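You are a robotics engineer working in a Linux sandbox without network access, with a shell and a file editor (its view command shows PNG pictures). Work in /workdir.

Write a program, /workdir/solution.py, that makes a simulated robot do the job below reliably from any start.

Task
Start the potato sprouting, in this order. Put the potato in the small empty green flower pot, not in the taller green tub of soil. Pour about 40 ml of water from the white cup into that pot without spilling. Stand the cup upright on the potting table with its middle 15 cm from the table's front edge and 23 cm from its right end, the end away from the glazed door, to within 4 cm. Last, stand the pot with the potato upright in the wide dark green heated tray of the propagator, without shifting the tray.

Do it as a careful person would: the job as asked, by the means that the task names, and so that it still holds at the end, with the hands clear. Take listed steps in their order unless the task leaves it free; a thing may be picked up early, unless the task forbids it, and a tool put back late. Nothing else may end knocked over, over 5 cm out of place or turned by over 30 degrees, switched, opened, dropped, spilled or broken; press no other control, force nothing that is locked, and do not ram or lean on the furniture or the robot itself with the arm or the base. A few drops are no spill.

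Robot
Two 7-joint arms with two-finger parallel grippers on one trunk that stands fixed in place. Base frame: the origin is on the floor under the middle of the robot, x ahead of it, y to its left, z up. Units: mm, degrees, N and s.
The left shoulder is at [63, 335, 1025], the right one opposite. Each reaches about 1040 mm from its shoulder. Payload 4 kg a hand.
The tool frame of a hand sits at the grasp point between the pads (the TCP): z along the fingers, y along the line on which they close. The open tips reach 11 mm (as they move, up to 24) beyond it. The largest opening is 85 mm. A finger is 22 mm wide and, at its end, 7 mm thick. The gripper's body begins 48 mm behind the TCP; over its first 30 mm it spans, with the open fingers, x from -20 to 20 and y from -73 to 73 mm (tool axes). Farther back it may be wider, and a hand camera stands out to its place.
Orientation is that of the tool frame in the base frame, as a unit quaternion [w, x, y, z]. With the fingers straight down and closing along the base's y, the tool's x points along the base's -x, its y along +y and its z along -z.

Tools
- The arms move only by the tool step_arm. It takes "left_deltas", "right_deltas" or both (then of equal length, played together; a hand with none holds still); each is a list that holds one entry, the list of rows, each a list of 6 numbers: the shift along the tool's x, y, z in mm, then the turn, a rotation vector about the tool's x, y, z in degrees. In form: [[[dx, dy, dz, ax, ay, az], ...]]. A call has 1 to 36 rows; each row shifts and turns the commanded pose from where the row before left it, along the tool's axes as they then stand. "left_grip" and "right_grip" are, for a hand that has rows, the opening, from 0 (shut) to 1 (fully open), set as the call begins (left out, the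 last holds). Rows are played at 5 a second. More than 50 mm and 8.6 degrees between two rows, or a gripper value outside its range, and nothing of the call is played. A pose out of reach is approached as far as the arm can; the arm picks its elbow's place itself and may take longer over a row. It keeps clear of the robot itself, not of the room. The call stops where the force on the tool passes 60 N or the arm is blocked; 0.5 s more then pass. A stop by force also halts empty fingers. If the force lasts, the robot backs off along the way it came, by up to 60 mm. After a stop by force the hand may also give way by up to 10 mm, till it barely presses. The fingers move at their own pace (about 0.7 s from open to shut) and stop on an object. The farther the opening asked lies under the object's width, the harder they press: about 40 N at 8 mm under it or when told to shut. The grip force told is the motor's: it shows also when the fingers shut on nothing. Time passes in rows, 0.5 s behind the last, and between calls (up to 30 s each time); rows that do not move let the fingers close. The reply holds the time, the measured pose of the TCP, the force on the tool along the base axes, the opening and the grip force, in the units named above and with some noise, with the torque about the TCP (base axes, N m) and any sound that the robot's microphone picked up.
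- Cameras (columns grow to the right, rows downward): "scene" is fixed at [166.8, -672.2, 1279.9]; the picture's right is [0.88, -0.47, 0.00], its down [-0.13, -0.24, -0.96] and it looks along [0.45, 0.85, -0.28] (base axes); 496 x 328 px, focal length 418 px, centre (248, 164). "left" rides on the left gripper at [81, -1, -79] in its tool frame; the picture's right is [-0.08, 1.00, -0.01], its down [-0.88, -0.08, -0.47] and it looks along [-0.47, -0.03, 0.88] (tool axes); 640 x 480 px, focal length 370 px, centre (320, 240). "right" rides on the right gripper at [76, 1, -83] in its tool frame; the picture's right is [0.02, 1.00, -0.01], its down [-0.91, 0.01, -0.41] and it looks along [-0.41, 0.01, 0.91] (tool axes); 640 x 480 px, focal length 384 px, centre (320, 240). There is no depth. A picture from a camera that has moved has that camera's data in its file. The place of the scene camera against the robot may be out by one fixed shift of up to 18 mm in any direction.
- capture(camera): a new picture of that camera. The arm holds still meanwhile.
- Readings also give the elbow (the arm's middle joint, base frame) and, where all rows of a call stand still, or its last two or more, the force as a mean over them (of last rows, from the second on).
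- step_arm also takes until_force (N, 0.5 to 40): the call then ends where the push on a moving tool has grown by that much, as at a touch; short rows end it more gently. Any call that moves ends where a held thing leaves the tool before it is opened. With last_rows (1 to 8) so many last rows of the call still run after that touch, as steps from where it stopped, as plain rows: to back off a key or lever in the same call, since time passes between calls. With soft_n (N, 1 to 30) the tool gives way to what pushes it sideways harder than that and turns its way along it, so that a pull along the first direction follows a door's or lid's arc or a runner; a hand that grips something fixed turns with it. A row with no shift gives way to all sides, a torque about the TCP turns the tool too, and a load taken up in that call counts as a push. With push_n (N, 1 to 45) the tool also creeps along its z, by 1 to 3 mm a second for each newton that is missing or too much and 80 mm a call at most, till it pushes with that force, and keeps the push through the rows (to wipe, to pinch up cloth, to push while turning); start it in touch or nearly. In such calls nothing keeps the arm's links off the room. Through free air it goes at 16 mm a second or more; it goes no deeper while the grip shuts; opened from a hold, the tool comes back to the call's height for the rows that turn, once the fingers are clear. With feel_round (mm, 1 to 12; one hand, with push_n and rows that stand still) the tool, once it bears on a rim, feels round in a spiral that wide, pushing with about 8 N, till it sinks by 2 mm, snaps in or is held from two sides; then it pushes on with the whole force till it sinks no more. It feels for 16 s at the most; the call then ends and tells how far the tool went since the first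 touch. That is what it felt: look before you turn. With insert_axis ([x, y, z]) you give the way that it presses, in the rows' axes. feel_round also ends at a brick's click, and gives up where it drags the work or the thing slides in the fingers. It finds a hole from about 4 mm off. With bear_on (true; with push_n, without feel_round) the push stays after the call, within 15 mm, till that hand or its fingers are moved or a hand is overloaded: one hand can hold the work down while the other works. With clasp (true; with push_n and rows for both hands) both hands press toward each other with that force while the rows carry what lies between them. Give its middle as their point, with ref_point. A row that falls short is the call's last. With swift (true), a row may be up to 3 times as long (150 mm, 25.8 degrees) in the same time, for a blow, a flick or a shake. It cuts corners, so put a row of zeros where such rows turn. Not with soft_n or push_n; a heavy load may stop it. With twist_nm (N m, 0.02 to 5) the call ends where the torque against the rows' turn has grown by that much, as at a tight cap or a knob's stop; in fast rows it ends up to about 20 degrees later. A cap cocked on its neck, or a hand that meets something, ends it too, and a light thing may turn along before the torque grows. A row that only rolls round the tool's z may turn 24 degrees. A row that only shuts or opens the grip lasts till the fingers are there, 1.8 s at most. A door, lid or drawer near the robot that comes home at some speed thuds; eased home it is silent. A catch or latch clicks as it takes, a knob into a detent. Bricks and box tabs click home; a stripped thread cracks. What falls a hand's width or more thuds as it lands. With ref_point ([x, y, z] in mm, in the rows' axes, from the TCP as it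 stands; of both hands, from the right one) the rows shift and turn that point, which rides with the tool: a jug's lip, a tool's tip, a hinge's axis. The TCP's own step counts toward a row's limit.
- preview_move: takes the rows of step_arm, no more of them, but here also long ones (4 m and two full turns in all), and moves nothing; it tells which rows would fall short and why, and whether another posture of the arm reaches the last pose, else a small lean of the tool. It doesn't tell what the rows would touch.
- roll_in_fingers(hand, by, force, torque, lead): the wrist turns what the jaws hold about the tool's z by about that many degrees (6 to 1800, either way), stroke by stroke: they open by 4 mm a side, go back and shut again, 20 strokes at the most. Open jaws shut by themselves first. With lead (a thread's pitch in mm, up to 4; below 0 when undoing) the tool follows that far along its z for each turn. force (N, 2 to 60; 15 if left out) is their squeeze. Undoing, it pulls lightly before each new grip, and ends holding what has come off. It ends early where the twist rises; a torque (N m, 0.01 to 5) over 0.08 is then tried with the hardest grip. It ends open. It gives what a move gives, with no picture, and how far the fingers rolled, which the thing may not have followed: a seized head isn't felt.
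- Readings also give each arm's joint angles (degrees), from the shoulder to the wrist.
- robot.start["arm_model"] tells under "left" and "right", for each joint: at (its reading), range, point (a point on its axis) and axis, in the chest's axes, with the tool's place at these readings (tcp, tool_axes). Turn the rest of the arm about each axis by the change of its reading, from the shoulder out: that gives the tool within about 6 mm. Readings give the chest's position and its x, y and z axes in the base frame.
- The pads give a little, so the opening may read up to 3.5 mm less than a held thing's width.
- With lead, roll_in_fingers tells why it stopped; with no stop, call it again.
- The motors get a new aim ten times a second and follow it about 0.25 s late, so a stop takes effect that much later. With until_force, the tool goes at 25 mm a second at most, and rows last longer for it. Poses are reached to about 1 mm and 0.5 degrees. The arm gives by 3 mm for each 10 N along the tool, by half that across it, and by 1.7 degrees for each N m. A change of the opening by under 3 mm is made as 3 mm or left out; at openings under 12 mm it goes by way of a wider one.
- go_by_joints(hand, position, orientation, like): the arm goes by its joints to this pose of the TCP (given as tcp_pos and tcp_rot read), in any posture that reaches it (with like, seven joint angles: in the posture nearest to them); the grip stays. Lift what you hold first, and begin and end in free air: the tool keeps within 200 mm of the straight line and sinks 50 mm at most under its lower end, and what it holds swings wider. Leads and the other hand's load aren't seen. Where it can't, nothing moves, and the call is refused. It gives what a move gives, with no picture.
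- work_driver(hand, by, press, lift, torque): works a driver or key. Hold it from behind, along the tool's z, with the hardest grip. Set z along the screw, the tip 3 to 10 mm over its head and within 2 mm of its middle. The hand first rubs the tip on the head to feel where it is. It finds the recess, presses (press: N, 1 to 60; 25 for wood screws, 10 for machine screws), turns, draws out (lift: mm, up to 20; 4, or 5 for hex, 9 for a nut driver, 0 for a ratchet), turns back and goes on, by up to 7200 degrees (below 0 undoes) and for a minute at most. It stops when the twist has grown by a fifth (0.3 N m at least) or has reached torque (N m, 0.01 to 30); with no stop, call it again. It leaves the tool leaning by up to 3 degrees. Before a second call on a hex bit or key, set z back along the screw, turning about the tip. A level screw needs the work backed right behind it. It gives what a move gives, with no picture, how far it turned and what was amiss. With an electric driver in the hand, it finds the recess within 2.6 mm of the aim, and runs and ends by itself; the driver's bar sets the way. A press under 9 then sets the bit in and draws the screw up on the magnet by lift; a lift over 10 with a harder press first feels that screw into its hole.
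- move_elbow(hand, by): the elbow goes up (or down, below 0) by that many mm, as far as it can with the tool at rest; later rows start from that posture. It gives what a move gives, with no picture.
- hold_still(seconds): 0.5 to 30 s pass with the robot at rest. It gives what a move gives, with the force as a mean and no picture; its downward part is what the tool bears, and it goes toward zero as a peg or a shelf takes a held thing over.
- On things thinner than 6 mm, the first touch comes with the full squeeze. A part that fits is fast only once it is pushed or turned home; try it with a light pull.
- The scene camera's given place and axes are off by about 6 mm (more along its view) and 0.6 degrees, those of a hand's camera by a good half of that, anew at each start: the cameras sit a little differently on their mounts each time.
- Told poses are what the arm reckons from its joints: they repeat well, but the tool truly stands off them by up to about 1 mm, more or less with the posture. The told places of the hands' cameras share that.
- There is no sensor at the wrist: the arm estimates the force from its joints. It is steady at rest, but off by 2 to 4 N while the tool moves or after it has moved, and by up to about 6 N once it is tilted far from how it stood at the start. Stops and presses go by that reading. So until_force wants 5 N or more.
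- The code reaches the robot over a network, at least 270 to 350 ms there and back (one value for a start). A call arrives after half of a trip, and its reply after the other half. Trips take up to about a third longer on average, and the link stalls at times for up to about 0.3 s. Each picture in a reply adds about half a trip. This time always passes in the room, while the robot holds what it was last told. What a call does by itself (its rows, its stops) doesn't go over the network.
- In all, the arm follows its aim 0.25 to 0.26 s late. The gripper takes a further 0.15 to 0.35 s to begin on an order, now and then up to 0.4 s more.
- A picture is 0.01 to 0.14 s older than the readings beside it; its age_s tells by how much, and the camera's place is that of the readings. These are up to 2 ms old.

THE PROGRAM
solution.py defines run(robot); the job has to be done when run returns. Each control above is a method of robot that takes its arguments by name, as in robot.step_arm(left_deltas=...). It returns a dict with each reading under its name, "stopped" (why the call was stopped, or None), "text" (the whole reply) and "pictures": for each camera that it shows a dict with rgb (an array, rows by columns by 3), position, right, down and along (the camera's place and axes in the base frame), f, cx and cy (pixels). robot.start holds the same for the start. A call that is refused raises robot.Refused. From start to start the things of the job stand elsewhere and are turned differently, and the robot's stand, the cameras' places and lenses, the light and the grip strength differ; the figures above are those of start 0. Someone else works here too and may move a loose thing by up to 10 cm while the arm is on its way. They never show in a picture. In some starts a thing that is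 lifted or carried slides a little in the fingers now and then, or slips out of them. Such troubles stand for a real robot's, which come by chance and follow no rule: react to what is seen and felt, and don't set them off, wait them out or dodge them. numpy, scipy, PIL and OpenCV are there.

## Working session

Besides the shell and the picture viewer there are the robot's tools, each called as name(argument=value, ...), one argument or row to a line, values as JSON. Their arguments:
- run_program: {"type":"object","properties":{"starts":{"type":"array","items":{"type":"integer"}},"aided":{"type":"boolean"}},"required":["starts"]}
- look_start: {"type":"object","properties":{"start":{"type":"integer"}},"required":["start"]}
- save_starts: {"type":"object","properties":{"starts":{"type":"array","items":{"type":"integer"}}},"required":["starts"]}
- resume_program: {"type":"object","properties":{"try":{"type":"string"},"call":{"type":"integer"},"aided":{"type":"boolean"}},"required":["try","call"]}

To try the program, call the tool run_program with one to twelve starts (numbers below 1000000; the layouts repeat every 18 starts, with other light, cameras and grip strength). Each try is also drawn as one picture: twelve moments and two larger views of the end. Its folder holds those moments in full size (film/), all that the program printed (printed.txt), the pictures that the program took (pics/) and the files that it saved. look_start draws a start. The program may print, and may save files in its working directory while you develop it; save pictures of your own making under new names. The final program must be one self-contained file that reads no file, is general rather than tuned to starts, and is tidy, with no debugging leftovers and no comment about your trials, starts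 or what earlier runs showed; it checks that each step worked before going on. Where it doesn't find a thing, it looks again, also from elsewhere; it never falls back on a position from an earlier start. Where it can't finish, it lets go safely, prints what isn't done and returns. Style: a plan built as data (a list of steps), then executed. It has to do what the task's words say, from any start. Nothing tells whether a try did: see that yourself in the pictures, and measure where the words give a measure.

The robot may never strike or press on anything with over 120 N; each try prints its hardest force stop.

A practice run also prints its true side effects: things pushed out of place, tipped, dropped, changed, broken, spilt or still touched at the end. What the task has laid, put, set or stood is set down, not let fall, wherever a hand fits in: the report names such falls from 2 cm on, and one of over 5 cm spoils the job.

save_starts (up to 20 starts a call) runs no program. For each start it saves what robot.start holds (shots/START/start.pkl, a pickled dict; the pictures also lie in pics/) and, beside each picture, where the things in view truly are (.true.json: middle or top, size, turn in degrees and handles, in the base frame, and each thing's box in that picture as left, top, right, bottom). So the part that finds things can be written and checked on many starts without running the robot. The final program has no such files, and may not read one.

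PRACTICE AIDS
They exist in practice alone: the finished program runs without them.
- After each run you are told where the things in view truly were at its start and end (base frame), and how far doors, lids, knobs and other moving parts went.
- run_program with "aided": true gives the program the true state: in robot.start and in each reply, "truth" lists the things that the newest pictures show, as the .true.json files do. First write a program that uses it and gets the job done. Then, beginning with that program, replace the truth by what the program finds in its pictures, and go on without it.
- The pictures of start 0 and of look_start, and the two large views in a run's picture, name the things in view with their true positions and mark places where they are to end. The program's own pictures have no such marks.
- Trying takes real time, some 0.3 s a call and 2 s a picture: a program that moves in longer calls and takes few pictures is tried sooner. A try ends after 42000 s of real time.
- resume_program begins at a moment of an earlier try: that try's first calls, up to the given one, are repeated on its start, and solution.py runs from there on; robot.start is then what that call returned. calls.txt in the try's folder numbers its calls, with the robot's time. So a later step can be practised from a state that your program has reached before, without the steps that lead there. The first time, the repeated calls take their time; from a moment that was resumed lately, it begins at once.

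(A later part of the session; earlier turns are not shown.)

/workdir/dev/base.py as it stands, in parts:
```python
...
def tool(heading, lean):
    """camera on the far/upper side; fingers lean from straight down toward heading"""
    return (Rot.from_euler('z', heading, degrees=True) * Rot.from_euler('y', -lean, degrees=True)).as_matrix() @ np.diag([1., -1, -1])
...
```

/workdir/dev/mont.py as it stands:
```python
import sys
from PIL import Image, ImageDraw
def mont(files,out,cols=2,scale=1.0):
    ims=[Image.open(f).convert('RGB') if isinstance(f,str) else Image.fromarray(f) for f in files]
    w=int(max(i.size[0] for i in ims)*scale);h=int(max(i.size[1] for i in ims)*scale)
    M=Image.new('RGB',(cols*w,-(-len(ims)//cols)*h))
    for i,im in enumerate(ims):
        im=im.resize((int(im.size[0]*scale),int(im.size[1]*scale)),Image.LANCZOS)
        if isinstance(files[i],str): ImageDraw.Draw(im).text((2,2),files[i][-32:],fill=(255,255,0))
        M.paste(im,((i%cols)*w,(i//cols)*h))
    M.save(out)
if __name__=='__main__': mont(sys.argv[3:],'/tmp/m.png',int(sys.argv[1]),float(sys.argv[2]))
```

View /tmp/m.png

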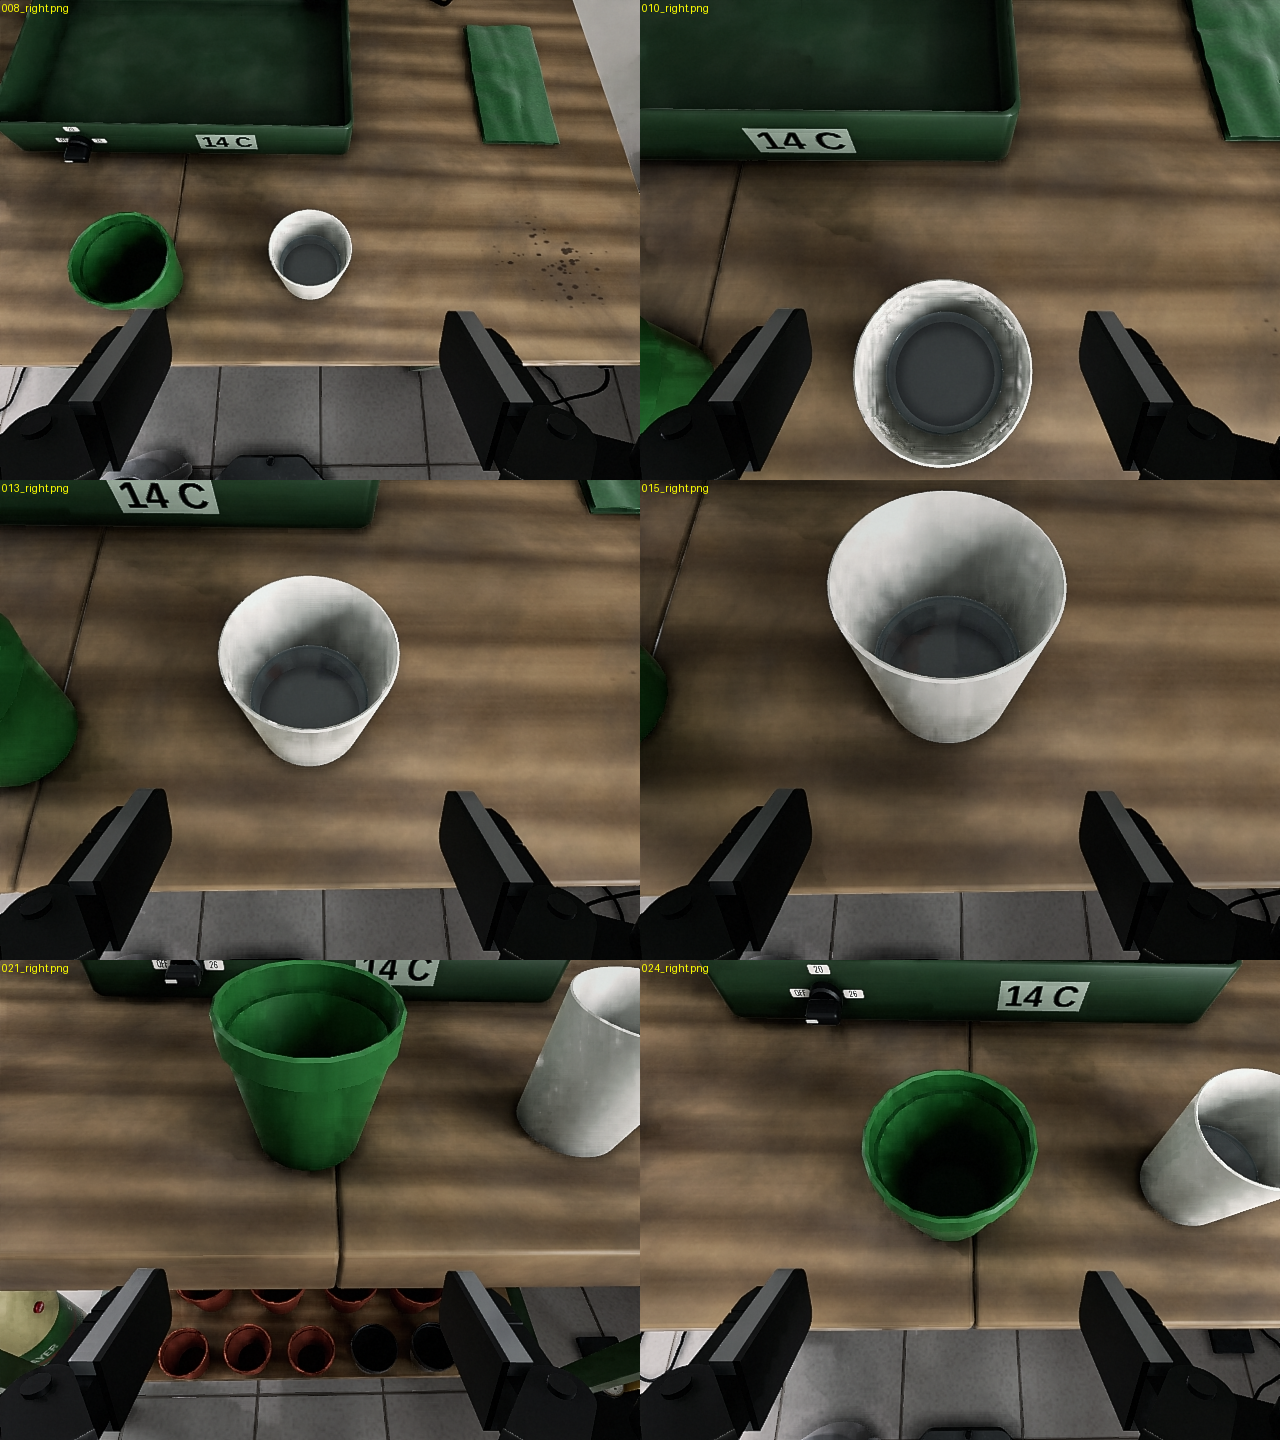

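```bash
cd /workdir/runs/002_start0/pics; python3 -c "
import sys; sys.path.insert(0,'/workdir/dev')
from mont import *; import numpy as np
a=np.array(Image.open('010_right.png').convert('RGB'))[265:480,195:410]
b=np.array(Image.open('013_right.png').convert('RGB'))[85:300,200:415]
g=lambda x:(255*(x/255)**0.6).astype('uint8')
mont([g(a),g(b)],'/tmp/m.png',2,3.5)"
```

```text
(no output)
```

View /tmp/m.png

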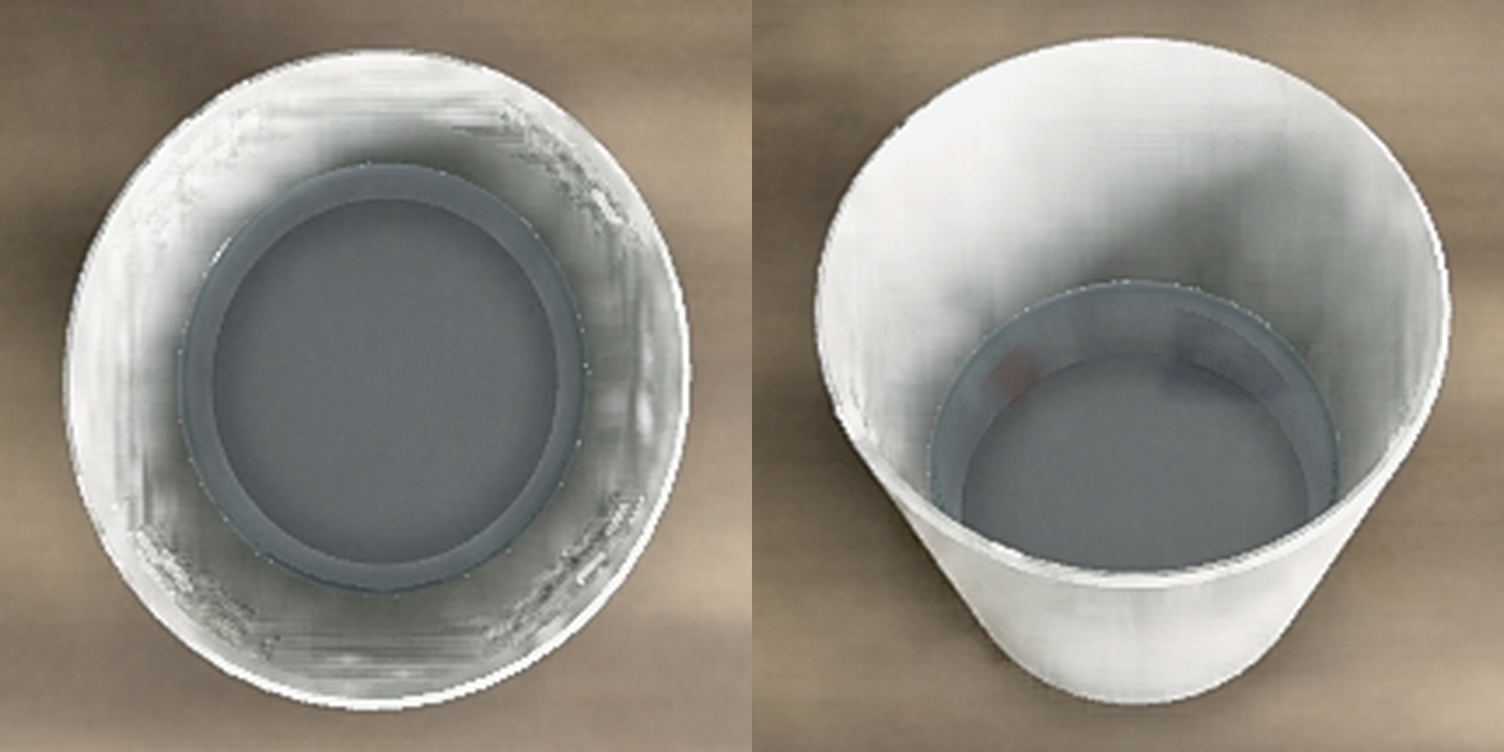

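```bash
cd /workdir; cat > dev/vis0.py <<'E'
import numpy as np, cv2, pickle
from scipy import ndimage as ndi
from scipy.optimize import least_squares
def proj(p,X):
    d=np.asarray(X,float)-p['position']; z=d@p['along']
    return np.stack([p['cx']+p['f']*(d@p['right'])/z,p['cy']+p['f']*(d@p['down'])/z],-1)
def ray(p,uv):
    uv=np.asarray(uv,float)
    return p['along']+((uv[...,0:1]-p['cx'])*p['right']+(uv[...,1:2]-p['cy'])*p['down'])/p['f']
def onz(p,uv,z):
    r=ray(p,uv); return p['position']+r*((z-p['position'][2])/r[...,2:3])
def samp(img,uv):
    return ndi.map_coordinates(img,[uv[...,1]-0.5,uv[...,0]-0.5],order=1,mode='nearest')
def pics(run,cam=None):
    L=pickle.load(open(f'/workdir/runs/{run}/log.pkl','rb'))
    return [dict(p,tag=t,cam=c,rep={k:v for k,v in r.items() if k!='pictures'}) for t,r in L for c,p in r.get('pictures',{}).items() if cam in (None,c)]
E
cat > /tmp/a.py <<'E'
import sys; sys.path.insert(0,'/workdir/dev')
from vis0 import *; from mont import *
P=pics('002_start0','right')[1:5]
# polar profiles on the top view
p=P[1]
print([q['position'] for q in P])
def pts(l,ox,oy): return np.array(l)/3.5+[ox,oy]
A={'rim':(pts([(380,50),(690,375),(385,710),(65,390)],195,265),pts([(1128-752,38),(1450-752,310),(1135-752,588),(815-752,310)],200,85)),
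'wat':(pts([(382,162),(587,375),(385,594),(180,378)],195,265),pts([(1133-752,280),(1338-752,460),(930-752,460),(1270-752,325)],200,85)),
'floor':(pts([(385,199),(558,380),(388,563),(214,382)],195,265),pts([(1135-752,353),(1308-752,505),(962-752,510)],200,85))}
for k,(a,b) in A.items():
    f=lambda x:np.concatenate([np.linalg.norm(onz(q,u,x[2])[:,:2]-x[:2],axis=1)-x[3] for q,u in((P[1],a),(P[2],b))])
    r=least_squares(f,[511,-105,950,30]); print(k,r.x.round(1),r.fun.round(2))
E
python3 /tmp/a.py
```

```text
[array([ 405.2, -106.2, 1264.8]), array([ 505.7, -107.8, 1124.1]), array([ 436.1, -106.2, 1095.5]), array([ 436.1, -105.8, 1058.3])]
rim [ 513.8 -103.9  970.5   34. ] [-0.03 -0.07 -0.03 -0.16  0.05  0.05  0.06  0.13]
wat [ 514.3 -103.5  926.9   28.3] [ 0.14  0.02  0.16 -0.05 -0.07 -0.22 -0.08  0.1 ]
floor [ 514.1 -103.5  909.7   26. ] [ 0.03  0.06  0.03 -0.08  0.01 -0.09  0.04]
```

```bash
cd /workdir; cat >> dev/vis0.py <<'E'
from scipy.spatial.transform import Rotation as Rot
import json
def q2m(q): return Rot.from_quat([q[1],q[2],q[3],q[0]]).as_matrix()
def shot(s):
    d=pickle.load(open(f'/workdir/shots/{s}/start.pkl','rb')); th={}
    for c in ['scene','left','right']:
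        for t in json.load(open(f'/workdir/shots/{s}/pics/000_{c}.true.json'))['things']: th[t['name']]=t
    return d,th
E
cat > /tmp/a.py <<'E'
import sys; sys.path.insert(0,'/workdir/dev')
from vis0 import *; from mont import *
out=[]
for s,h in((1,'right'),(3,'left')):
    d,th=shot(s); p=d['pictures'][h]; R=q2m(d[h+'_tcp_rot']); t=np.array(d[h+'_tcp_pos'])
    im=cv2.resize((255*(p['rgb']/255)**0.7).astype('uint8'),None,fx=3,fy=3,interpolation=cv2.INTER_CUBIC)
    for sg in(-1,1):
        X=np.array([[11,sg*42.5,11],[11,sg*42.5,-26.5],[-11,sg*42.5,-26.5],[-11,sg*42.5,11],[11,sg*49.5,11],[11,sg*49.5,-26.5]])
        for u in proj(p,X@R.T+t)*3: cv2.circle(im,tuple(u.astype(int).tolist()),3,(255,0,0),-1)
    out+=[im[840:,:720],im[840:,1200:]]
mont(out,'/tmp/m.png',2,1)
E
python3 /tmp/a.py
```

```text
(no output)
```

View /tmp/m.png

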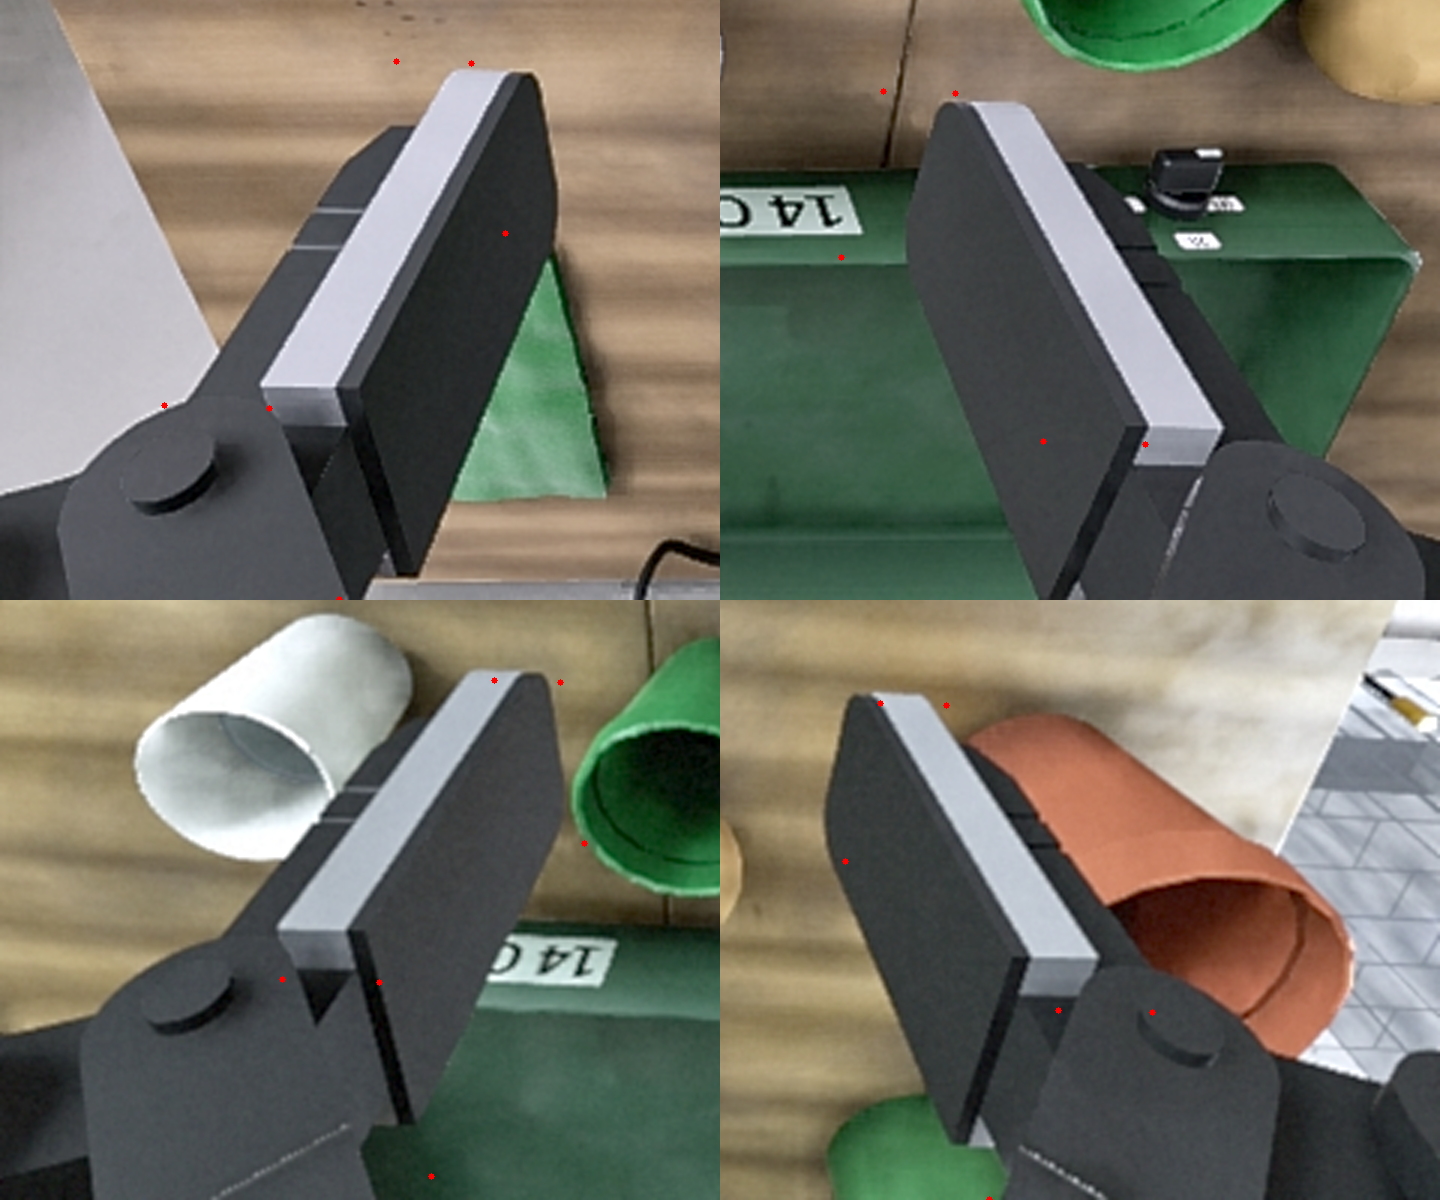

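save_starts(
  starts=[18,19,20,21,22,23,24,25,26,27,28,29,30,31,32,33,34,35],
)

```text
shots/18: start.pkl, pics/000_scene.true.json, pics/000_right.true.json, pics/000_left.true.json
shots/19: start.pkl, pics/000_scene.true.json, pics/000_right.true.json, pics/000_left.true.json
shots/20: start.pkl, pics/000_scene.true.json, pics/000_right.true.json, pics/000_left.true.json
shots/21: start.pkl, pics/000_scene.true.json, pics/000_right.true.json, pics/000_left.true.json
shots/22: start.pkl, pics/000_scene.true.json, pics/000_right.true.json, pics/000_left.true.json
shots/23: start.pkl, pics/000_scene.true.json, pics/000_right.true.json, pics/000_left.true.json
shots/24: start.pkl, pics/000_scene.true.json, pics/000_right.true.json, pics/000_left.true.json
shots/25: start.pkl, pics/000_scene.true.json, pics/000_right.true.json, pics/000_left.true.json
shots/26: start.pkl, pics/000_scene.true.json, pics/000_right.true.json, pics/000_left.true.json
shots/27: start.pkl, pics/000_scene.true.json, pics/000_right.true.json, pics/000_left.true.json
shots/28: start.pkl, pics/000_scene.true.json, pics/000_right.true.json, pics/000_left.true.json
shots/29: start.pkl, pics/000_scene.true.json, pics/000_right.true.json, pics/000_left.true.json
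shots/30: start.pkl, pics/000_scene.true.json, pics/000_right.true.json, pics/000_left.true.json
shots/31: start.pkl, pics/000_scene.true.json, pics/000_right.true.json, pics/000_left.true.json
shots/32: start.pkl, pics/000_scene.true.json, pics/000_right.true.json, pics/000_left.true.json
shots/33: start.pkl, pics/000_scene.true.json, pics/000_right.true.json, pics/000_left.true.json
shots/34: start.pkl, pics/000_scene.true.json, pics/000_right.true.json, pics/000_left.true.json
shots/35: start.pkl, pics/000_scene.true.json, pics/000_right.true.json, pics/000_left.true.json
```

```bash
cd /workdir; cat > /tmp/a.py <<'E'
import sys,time; sys.path.insert(0,'/workdir/dev')
from vis0 import *; from mont import *
from scipy.optimize import minimize
def strip(yi=44.0,yo=49.3,zb=-26.3,g=0.5):
    a=[];b=[]
    for sg in(-1,1):
        for z in np.linspace(zb+2,4,12): a.append([11,sg*(yi+g),z]); b.append([11,sg*(yi-g),z])
        for z in np.linspace(zb+2,-2,12): a.append([11,sg*(yo-g),z]); b.append([11,sg*(yo+g),z])
        for y in np.linspace(yi+1,yo-1,8): a.append([11,sg*y,zb+g]); b.append([11,sg*y,zb-g])
    return np.array(a),np.array(b)
res=[];out=[]
for s in range(36):
  d,th=shot(s)
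  for h in('left','right'):
    p=d['pictures'][h]; R=q2m(d[h+'_tcp_rot']); t=np.array(d[h+'_tcp_pos'])
    g=p['rgb'].astype(np.float32).min(2); g1=cv2.GaussianBlur(g,(0,0),1.0)
    a,b=strip(g=1.0)
    G=np.stack(np.meshgrid(*[np.arange(-13,13.1,1.0)]*3),-1).reshape(-1,1,3)
    sc=np.clip(samp(g1,proj(p,(a-G)@R.T+t))-samp(g1,proj(p,(b-G)@R.T+t)),-30,60).mean(1)
    x0=G[sc.argmax(),0]
    def cam(x):
        q=dict(p); Q=Rot.from_rotvec(p['along']*x[3],degrees=True).as_matrix()
        q['position']=p['position']+R@x[:3]; q['right']=Q@p['right']; q['down']=Q@p['down']; return q
    def f(x):
        a,b=strip(46.65-x[4],46.65+x[4],g=0.3); q=cam(x)
        return -(samp(g1,proj(q,a@R.T+t))-samp(g1,proj(q,b@R.T+t))).mean()
    x=np.r_[x0,0,2.65]
    for _ in range(2):
        r=minimize(f,x,method='Nelder-Mead',options=dict(initial_simplex=np.vstack([x,x+np.eye(5)*0.4]),xatol=.01,fatol=.01)); x=r.x
    res.append(np.r_[x,-r.fun]); q=cam(x)
    a,b=strip(g=2); col=[np.median(samp(p['rgb'][...,k].astype(float),proj(q,a@R.T+t))) for k in range(3)]
    if s<6: print(s,h,x0,x.round(2),round(-r.fun),np.round(col),(R.T@(p['position']-t)).round(),(R.T@p['along']).round(2))
    pickle.dump((q,col),open(f'/tmp/cal_{s}_{h}.pkl','wb'))
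res=np.array(res); print(res.mean(0).round(2),res.std(0).round(2),res.min(0).round(2),res.max(0).round(2))
for s in (0,18,1,19,2,20):
    d,th=shot(s); print([ (th[n]['centre'],th[n]['size']) for n in('potato','nursery pot','degreaser cup')],th['propagator tray']['top'])
E
time python3 /tmp/a.py
```

```text
0 left [-1.  2.  3.] [-1.4   1.87  3.46  0.26  2.54] 90 [164. 165. 181.] [ 81.  -1. -78.] [-0.47 -0.03  0.88]
0 right [-1.  0. -3.] [-0.62  0.59 -3.31  0.12  2.55] 72 [142. 146. 148.] [ 76.   1. -83.] [-0.41  0.02  0.91]
1 left [-4.  2.  2.] [-3.54  1.92  2.01  0.07  2.54] 83 [178. 172. 190.] [ 81.  -3. -79.] [-0.39 -0.03  0.92]
1 right [-1. -6.  0.] [-1.01 -5.96 -0.56 -0.15  2.55] 95 [185. 187. 205.] [ 83.   2. -79.] [-0.48  0.01  0.88]
2 left [-3.  0.  1.] [-2.14 -0.6   0.27 -0.39  2.63] 65 [147. 147. 167.] [ 81.  -1. -83.] [-0.46  0.01  0.89]
2 right [0. 4. 7.] [ 0.41  3.82  6.3  -0.15  2.62] 72 [148. 180. 190.] [ 84.   1. -83.] [-0.43  0.04  0.9 ]
3 left [-2.  2. -3.] [-1.5   2.49 -3.02  0.13  2.6 ] 76 [160. 172. 185.] [ 77.  -2. -81.] [-0.41  0.01  0.91]
3 right [-5. -1.  7.] [-4.74 -1.29  7.1  -0.25  2.57] 98 [195. 203. 202.] [ 77.   2. -81.] [-0.5   0.02  0.86]
4 left [ 1.  0. -7.] [ 1.51 -0.06 -7.63 -0.01  2.56] 64 [114. 123. 132.] [ 85.  -6. -82.] [-0.38  0.04  0.93]
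4 right [-4. -1.  6.] [-3.73 -0.98  5.62 -0.    2.58] 85 [158. 175. 190.] [ 84.  -6. -81.] [-0.43 -0.02  0.9 ]
5 left [-1.  0. -2.] [-0.06  0.39 -2.34  0.11  2.53] 81 [147. 164. 159.] [ 81.   5. -85.] [-0.43  0.06  0.9 ]
5 right [ 3. -3. -6.] [ 3.01 -3.4  -6.26 -0.21  2.64] 65 [151. 161. 165.] [ 84.   7. -80.] [-0.4   0.01  0.92]
[-3.90e-01 -6.10e-01  9.00e-02  3.00e-02  2.59e+00  7.52e+01] [ 2.61  2.4   4.35  0.21  0.04 11.02] [ -5.26  -6.5  -12.16  -0.47   2.51  49.28] [  4.28   5.33  10.38   0.67   2.71 101.13]
[([539.0, 281.0, 926.0], [65.0, 53.0, 48.0]), ([499.0, 46.0, 938.0], [80.0, 80.0, 72.0]), ([511.0, -105.0, 938.0], [68.0, 66.0, 70.0])] [752.0, 35.0, 906.0]
[([539.0, 281.0, 926.0], [65.0, 53.0, 48.0]), ([499.0, 46.0, 938.0], [80.0, 80.0, 72.0]), ([511.0, -105.0, 938.0], [68.0, 66.0, 70.0])] [752.0, 35.0, 906.0]
[([514.0, 216.0, 924.0], [65.0, 53.0, 48.0]), ([460.0, 93.0, 936.0], [80.0, 80.0, 72.0]), ([505.0, -65.0, 936.0], [68.0, 66.0, 70.0])] [713.0, 68.0, 904.0]
[([514.0, 216.0, 924.0], [65.0, 53.0, 48.0]), ([460.0, 93.0, 936.0], [80.0, 80.0, 72.0]), ([505.0, -65.0, 936.0], [68.0, 66.0, 70.0])] [713.0, 68.0, 904.0]
[([487.0, 165.0, 917.0], [65.0, 53.0, 48.0]), ([477.0, 78.0, 929.0], [80.0, 80.0, 72.0]), ([499.0, -80.0, 928.0], [68.0, 66.0, 70.0])] [718.0, 54.0, 897.0]
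[([487.0, 165.0, 917.0], [65.0, 53.0, 48.0]), ([477.0, 78.0, 929.0], [80.0, 80.0, 72.0]), ([499.0, -80.0, 928.0], [68.0, 66.0, 70.0])] [718.0, 54.0, 897.0]
real	0m14.920s
user	0m13.591s
sys	0m1.382s
```

```bash
cd /workdir; cat > /tmp/a.py <<'E'
import sys,time; sys.path.insert(0,'/workdir/dev')
from vis0 import *; from mont import *
out=[];S={}
cols=[]
for s in range(36):
  d,th=shot(s)
  for h in('left','right'):
    q,col=pickle.load(open(f'/tmp/cal_{s}_{h}.pkl','rb')); col=np.array(col); cols.append(col/col.mean())
    gain=np.array([.95,.995,1.055])*col.mean()/col
    im=q['rgb']*gain; z0=th['potting table top']['top'][2]
    def c(X):
        u=proj(q,np.array(X,float)); ok=(u[:,0]>0)&(u[:,0]<640)&(u[:,1]>0)&((u[:,1]<300)|((abs(u[:,0]-320)<85)&(u[:,1]<480)))
        if ok.sum()<5: return None
        return np.array([np.median(samp(im[...,k],u[ok])) for k in range(3)])
    rnd=np.random.default_rng(0).uniform(-1,1,(200,3))
    for n,X in dict(potato=th['potato']['centre']+rnd*[12,12,12],wood=th['potting table top']['top']+rnd*[70,300,0],pot=th['nursery pot']['centre']+rnd*[0,15,15]+[-32,0,0],cup=th['degreaser cup']['centre']+rnd*[0,15,15]+[-28,0,0],tray=th['propagator tray']['top']+rnd*[30,130,0],traywall=th['propagator tray']['top']+rnd*[0,130,10]+[-110,0,25],clay=th['clay pot']['centre']+rnd*[0,15,15]+[-45,0,0]).items():
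        v=c(X)
        if v is not None: S.setdefault(n,[]).append([np.log(v[0]/v[1]),np.log(v[1]/v[2]),np.log(v[0]/v[2]),v.max(),v.max()/col.mean()])
    if h=='left' and s<24:
        cx,cy,_=th['potato']['centre']
        X,Y=np.meshgrid(cx+100-np.arange(200),cy+100-np.arange(200),indexing='ij')
        u=proj(q,np.stack([X,Y,0*X+z0+24],-1)).astype(np.float32)-0.5
        out.append(np.clip(cv2.remap(im.astype(np.float32),u[...,0],u[...,1],cv2.INTER_LINEAR),0,255).astype('uint8'))
print(np.mean(cols,0))
for n,v in S.items():
    v=np.array(v); print(n,len(v),'mean',v.mean(0).round(2),'min',v.min(0).round(2),'max',v.max(0).round(2))
mont(out,'/tmp/m.png',6,1)
E
time python3 /tmp/a.py
```

```text
[0.9652286  1.00493163 1.02983976]
potato 45 mean [1.4000e-01 4.5000e-01 5.9000e-01 1.8611e+02 1.1700e+00] min [7.000e-02 3.500e-01 4.500e-01 1.141e+02 8.000e-01] max [  0.23   0.56   0.78 227.13   1.49]
wood 72 mean [  0.14   0.32   0.46 113.01   0.7 ] min [6.000e-02 2.200e-01 3.000e-01 8.074e+01 5.600e-01] max [  0.2    0.42   0.59 151.33   1.08]
pot 68 mean [-0.99  0.71 -0.28 98.41  0.6 ] min [-1.31  0.45 -0.5  52.32  0.37] max [-5.0000e-01  1.0400e+00  7.0000e-02  1.4896e+02  8.4000e-01]
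cup 65 mean [-2.0000e-02 -1.0000e-02 -3.0000e-02  2.2031e+02  1.3400e+00] min [-5.0000e-02 -4.0000e-02 -7.0000e-02  1.6463e+02  1.0900e+00] max [3.0000e-02 3.0000e-02 2.0000e-02 2.5848e+02 1.6400e+00]
tray 69 mean [-0.55  0.33 -0.21 52.24  0.32] min [-0.71  0.21 -0.33 24.22  0.19] max [-0.42  0.45 -0.11 70.45  0.39]
traywall 67 mean [-0.55  0.34 -0.21 57.96  0.35] min [-0.8  -0.09 -0.41 12.75  0.08] max [-7.0000e-02  5.3000e-01 -3.0000e-02  1.1897e+02  7.2000e-01]
clay 22 mean [  0.72   0.45   1.17 161.65   1.05] min [  0.56   0.22   0.8  129.27   0.94] max [  0.89   0.68   1.39 205.56   1.21]
real	0m1.056s
user	0m1.191s
sys	0m0.068s
```

View /tmp/m.png

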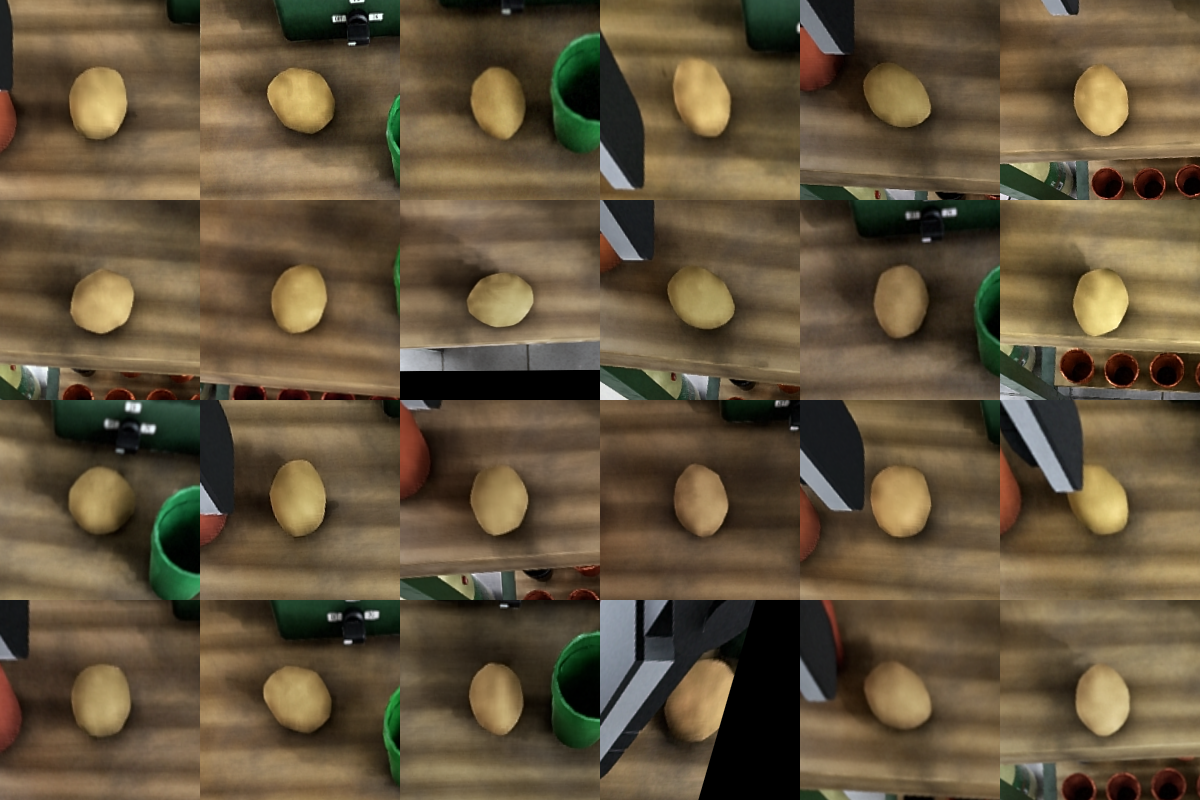

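```bash
cd /workdir; cat > dev/p1_vision.py <<'E'
"""Pot the potato, water it, put the cup aside and stand the pot in the propagator.

Lengths are in mm, angles in degrees and places in the base frame unless said otherwise.
"""
from dataclasses import dataclass, field, replace
from itertools import product
from typing import Callable

import cv2
import numpy as np
from scipy import ndimage
from scipy.optimize import brentq, least_squares, minimize
from scipy.spatial.transform import Rotation

UP = np.array([0.0, 0.0, 1.0])


# ---------------------------------------------------------------- geometry

def turn(vector):
    """The matrix of a rotation vector."""
    return Rotation.from_rotvec(np.asarray(vector, float), degrees=True).as_matrix()


def turn_vector(matrix):
    return Rotation.from_matrix(matrix).as_rotvec(degrees=True)


def towards(heading):
    return np.array([np.cos(np.radians(heading)), np.sin(np.radians(heading)), 0.0])


def heading_of(vector):
    return float(np.degrees(np.arctan2(vector[1], vector[0])))


def wrap(angle):
    return (angle + 180.0) % 360.0 - 180.0


def apart(a, b):
    """Distance in plan."""
    return float(np.linalg.norm((np.asarray(a) - b)[:2]))


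@dataclass
class Pose:
    at: np.ndarray
    axes: np.ndarray = field(default_factory=lambda: np.eye(3))

    def __matmul__(self, other):
        return Pose(self.outer(other.at), self.axes @ other.axes)

    def inverse(self):
        return Pose(-self.at @ self.axes, self.axes.T)

    def outer(self, points):
        """Points of this frame in the frame that holds it."""
        return np.asarray(points, float) @ self.axes.T + self.at

    def inner(self, points):
        return (np.asarray(points, float) - self.at) @ self.axes

    def shifted(self, by):
        return Pose(self.at + by, self.axes)

    @property
    def tilt(self):
        return float(np.degrees(np.arccos(np.clip(self.axes[2, 2], -1, 1))))


def ring(height, radius, count=48):
    angle = np.linspace(0, 2 * np.pi, count, endpoint=False)
    return np.stack([radius * np.cos(angle), radius * np.sin(angle), np.full(count, height)], -1)


def box_corners(low, high):
    return np.array(list(product(*zip(low, high))), float)


def hand_boxes(opening):
    """The hand as boxes (low corner, high corner) in its tool frame."""
    y = opening / 2
    tip = np.sqrt(57.0 ** 2 - (y - 5.2) ** 2) - 32.0
    finger = [((-11, y, tip - 38), (11, y + 7, tip)),
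              ((-8, y, tip - 44), (8, y + 14, tip - 11)),
              ((-14, y, tip - 62), (14, y + 18, tip - 37)),
              ((-19, 0, tip - 100), (19, y + 31, tip - 45))]
    mirrored = [((lo[0], -hi[1], lo[2]), (hi[0], -lo[1], hi[2])) for lo, hi in finger]
    return finger + mirrored


# ---------------------------------------------------------------- pictures

class View:
    """A hand camera's picture, with the camera's place and colour cast corrected."""

    def __init__(self, picture, tool, opening, mount=None, gain=1.0):
        axes = np.column_stack([picture[k] for k in ("right", "down", "along")])
        self.camera = Pose(np.array(picture["position"], float), axes) @ (mount or Pose(np.zeros(3)))
        self.tool = tool
        self.focal = picture["f"]
        self.centre = np.array([picture["cx"], picture["cy"]]) - 0.5
        self.rgb = (picture["rgb"] * gain).astype(np.float32)
        covered = np.zeros(self.rgb.shape[:2], np.uint8)
        for box in hand_boxes(opening):
            self.paint(covered, tool.outer(box_corners(*box)))
        self.free = 1.0 - cv2.dilate(covered, np.ones((7, 7), np.uint8)).astype(np.float32)

    def project(self, points):
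        seen = self.camera.inner(points)
        return self.centre + self.focal * seen[..., :2] / np.maximum(seen[..., 2:], 1.0)

    def paint(self, mask, points):
        cv2.fillConvexPoly(mask, cv2.convexHull(self.project(points).round().astype(np.int32)), 1)

    def pixels_per_mm(self, point):
        return self.focal / max(self.camera.inner(point)[2], 30.0)

    def shade(self, colour, blur=0.8):
        return cv2.GaussianBlur(colour(*cv2.split(self.rgb)).astype(np.float32), (0, 0), blur)


def sample(image, pixels):
    return ndimage.map_coordinates(image, [pixels[..., 1], pixels[..., 0]], order=1)


def pad_edges(inset):
    """Points along the edges of the pale sides of the open finger pads, in the tool frame."""
    inner, outer, back = 44.05 + inset, 49.25 - inset, -26.3 + inset
    edge = [(inner, z) for z in np.linspace(-24, 4, 10)] + [(outer, z) for z in np.linspace(-24, -2, 10)]
    edge += [(y, back) for y in np.linspace(45, 48.3, 6)]
    return np.array([(11.0, side * y, z) for side in (-1, 1) for y, z in edge])


def calibrate(view):
    """How a camera truly sits on its bracket, and its white balance, from the fingers it sees."""
    pale = view.shade(lambda r, g, b: np.minimum(np.minimum(r, g), b), 1.0)

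    def pixels(inset, shift, roll):
        seen = (view.camera.inner(view.tool.outer(pad_edges(inset))) - shift) @ turn(roll * UP)
        return view.project(view.camera.outer(seen))

    def contrast(gap, shift, roll):
        return sample(pale, pixels(gap, shift, roll)) - sample(pale, pixels(-gap, shift, roll))

    shifts = np.array(list(product(range(-10, 11), range(-10, 11), range(-18, 19))), float)
    best = np.r_[shifts[np.clip(contrast(1.0, shifts[:, None], 0.0), -30, 50).mean(1).argmax()], 0.0]
    for _ in range(2):
        options = {"initial_simplex": np.vstack([best, best + 0.4 * np.eye(4)]), "xatol": 0.01, "fatol": 0.01}
        best = minimize(lambda x: -contrast(0.3, x[:3], x[3]).mean(), best, method="Nelder-Mead", options=options).x
    grey = np.array([np.median(sample(plane, pixels(2.0, best[:3], best[3]))) for plane in cv2.split(view.rgb)])
    return Pose(best[:3], turn(best[3] * UP)), np.array([0.965, 1.0, 1.04]) * grey.mean() / grey


# ---------------------------------------------------------------- things

@dataclass(frozen=True, eq=False)
class Kind:
    """What a sort of thing looks like; its own frame has the origin on the table under it."""
    name: str
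    points: np.ndarray
    colour: Callable
    yaws: tuple = (0,)


@dataclass
class Thing:
    kind: Kind
    pose: Pose
    size: float = 1.0
    match: float = 0.0

    @property
    def at(self):
        return self.pose.at

    @property
    def points(self):
        return self.pose.outer(self.kind.points * self.size)

    @property
    def height(self):
        return self.kind.points[:, 2].max() * self.size

    @property
    def radius(self):
        return np.hypot(*self.kind.points[:, :2].T).max() * self.size


def lathe(*profile):
    return np.vstack([ring(height, radius) for height, radius in profile])


def green(r, g, b):
    return g - r


def white(r, g, b):
    return np.minimum(r, b) - 0.5 * np.maximum(r, g)


def yellow(r, g, b):
    return np.minimum(r, g) - 0.85 * b


def red(r, g, b):
    return r - 1.3 * g


def wood(r, g, b):
    return 400 * np.clip(np.log((r + 10) / (b + 10)), 0.08, 0.24)


def outline(view, thing, count=90):
    """Even samples of a thing's outline: weights over its points, and outward normals in the picture."""
    pixels = view.project(thing.points)
    first = cv2.convexHull(pixels.astype(np.float32), returnPoints=False).ravel()
    second = np.roll(first, -1)
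    sides = pixels[second] - pixels[first]
    lengths = np.linalg.norm(sides, axis=1) + 1e-9
    ends = np.cumsum(lengths)
    along = (np.arange(count) + 0.5) * ends[-1] / count
    side = np.searchsorted(ends, along)
    share = (ends[side] - along) / lengths[side]
    weights = np.zeros((count, len(pixels)))
    weights[np.arange(count), first[side]] = share
    weights[np.arange(count), second[side]] += 1 - share
    return weights, sides[side][:, ::-1] * [1, -1] / lengths[side, None]


def edges_near(view, shade, thing, reach):
    """Where the thing's colour ends within reach of its outline, for the part that is in plain sight."""
    weights, normals = outline(view, thing)
    pixels = view.project(weights @ thing.points)
    span = max(2.5, reach * view.pixels_per_mm(thing.points.mean(0)))
    offsets = np.arange(-span, span + 0.01, 0.25)
    lines = pixels[:, None] + offsets[:, None] * normals[:, None]
    inside, outside = lines - normals[:, None], lines + normals[:, None]
    clear = np.minimum(sample(view.free, inside), sample(view.free, outside)) > 0.99
    fall = (sample(shade, inside) - sample(shade, outside)) * clear
    best = (fall * (1 - 0.4 * (offsets / span) ** 2)).argmax(1)
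    rows = np.arange(len(best))
    in_sight = clear[:, len(offsets) // 2]
    strong = in_sight & (fall[rows, best] > 3.0)
    return weights[strong], normals[strong], lines[rows, best][strong], in_sight


def fit(thing, views, leeway, reaches=(14, 8, 4, 2), slack=1.5):
    """Move a thing until its outline lies on the edges in the views.

    leeway tells how far each of x, y, z, the turns about them and the size may be from the guess.
    The result's match is the share of the outline in sight that has an edge within slack of it.
    """
    leeway = np.array(leeway, float)
    loose = leeway > 0
    shades = [view.shade(thing.kind.colour) for view in views]

    def moved(amounts):
        change = np.zeros(7)
        change[loose] = amounts * leeway[loose]
        pose = Pose(thing.at + change[:3], turn(change[3:6]) @ thing.pose.axes)
        return Thing(thing.kind, pose, thing.size + change[6])

    def misses(amounts, found):
        points = moved(amounts).points
        return [((view.project(weights @ points) - pixels) * normals).sum(1) / view.pixels_per_mm(points.mean(0))
                for view, (weights, normals, pixels, _) in zip(views, found)]

    amounts = np.zeros(loose.sum())
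    for reach in reaches:
        found = [edges_near(view, shade, moved(amounts), reach) for view, shade in zip(views, shades)]
        amounts = least_squares(lambda a: np.concatenate(misses(a, found) + [np.tile(a / 4, 16)]), amounts,
                                loss="cauchy", f_scale=reach / 4, max_nfev=12).x
    found = [edges_near(view, shade, moved(amounts), 4 * slack) for view, shade in zip(views, shades)]
    shares = [(np.abs(miss) < slack).sum() / max(in_sight.sum(), 0.4 * len(in_sight))
              for miss, (*_, in_sight) in zip(misses(amounts, found), found)]
    return replace(moved(amounts), match=float(min(shares)))
E
cat > dev/util.py <<'E'
import sys; sys.path.insert(0,'/workdir/dev')
import pickle, json, numpy as np, cv2, glob
from p1_vision import *
from vis0 import shot, q2m
from mont import mont
np.set_printoptions(suppress=True,precision=2,linewidth=170)
def toolpose(r,h): return Pose(np.array(r[h+'_tcp_pos'],float),q2m(r[h+'_tcp_rot']))
def views_of(L):
    cal={};last={};out=[]
    for tag,r in L:
        last.update(r)
        for h,p in r.get('pictures',{}).items():
            if h=='scene': continue
            a=(p,toolpose(last,h),last[h+'_gripper_width'])
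            if h not in cal: cal[h]=calibrate(View(*a))
            v=View(*a,*cal[h]); v.tag=tag; v.hand=h; v.truth={t['name']:t for t in r.get('truth') or []}; v.clock=last['clock']; out.append(v)
    return out
def run_views(run):
    return views_of(pickle.load(open(glob.glob(f'/workdir/runs/{run}*/log.pkl')[0],'rb')))
def draw(v,things,im=None):
    im=np.clip(v.rgb,0,255).astype('uint8').copy() if im is None else im
    for t in things:
        w,n=outline(v,t)
        for u in v.project(w@t.points):
            if abs(u).max()<2000: cv2.circle(im,tuple((u*16).round().astype(int).tolist()),12,(255,0,255),-1,cv2.LINE_AA,4)
    return im
E
cat > /tmp/a.py <<'E'
import sys; sys.path.insert(0,'/workdir/dev')
from util import *
V=run_views('002')
print([(i,v.hand) for i,v in enumerate(V)])
def shapefit(make,x0,views,colour):
    x=np.array(x0,float)
    sh=[v.shade(colour) for v in views]
    for reach in(8,4,2,1.5,1.5):
        F=[edges_near(v,s,make(x),reach) for v,s in zip(views,sh)]
        def f(x):
            P=make(x).points
            return np.concatenate([((v.project(w@P)-px)*n).sum(1)/v.pixels_per_mm(P.mean(0)) for v,(w,n,px,_) in zip(views,F)])
        r=least_squares(f,x,loss='cauchy',f_scale=reach/4); x=r.x
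    print(x,np.median(abs(r.fun)),len(r.fun)); return make(x)
cup=shapefit(lambda x:Thing(Kind('c',lathe((0,x[3]-2),(2,x[3]),(x[4],x[5])),white),Pose(x[:3])),[511,-105,902,27,70,33.5],V[:7]+V[9:10],white)
pot=shapefit(lambda x:Thing(Kind('c',lathe((0,x[3]),(x[4],x[5]),(x[6],x[7])),green),Pose(x[:3])),[499,46,902,28,72,40,58,39],V[:3]+V[-3:],green)
def tray(x):
    P=[ring(z,8,16)+[sx*(x[4]-8-i),sy*(x[5]-8-i),0] for sx in(-1,1) for sy in(-1,1) for z,i in((0,0),(x[3],0))]
    return Thing(Kind('t',np.vstack(P),green),Pose(np.r_[752,x[1],902],turn(x[2]*UP)))
tr=shapefit(tray,[752,35,1,50,105,175],V[:5]+V[-2:],green)
mont([draw(V[i],[cup,pot,tr]) for i in(2,5,8,9)],'/tmp/m.png',2,1)
E
time python3 /tmp/a.py
```

```text
[(0, 'right'), (1, 'left'), (2, 'right'), (3, 'right'), (4, 'right'), (5, 'right'), (6, 'left'), (7, 'right'), (8, 'right'), (9, 'right'), (10, 'right')]
[ 511.54 -104.53  898.36   28.32   73.3    34.2 ] 0.3240817082056002 594
[498.69  46.53 901.27  27.07  73.7   39.62  65.11  39.59] 0.35054593831776354 435
[752.    36.79   0.67  48.53 105.97 180.72] 0.40099580903221854 218
real	0m1.802s
user	0m1.766s
sys	0m0.201s
```

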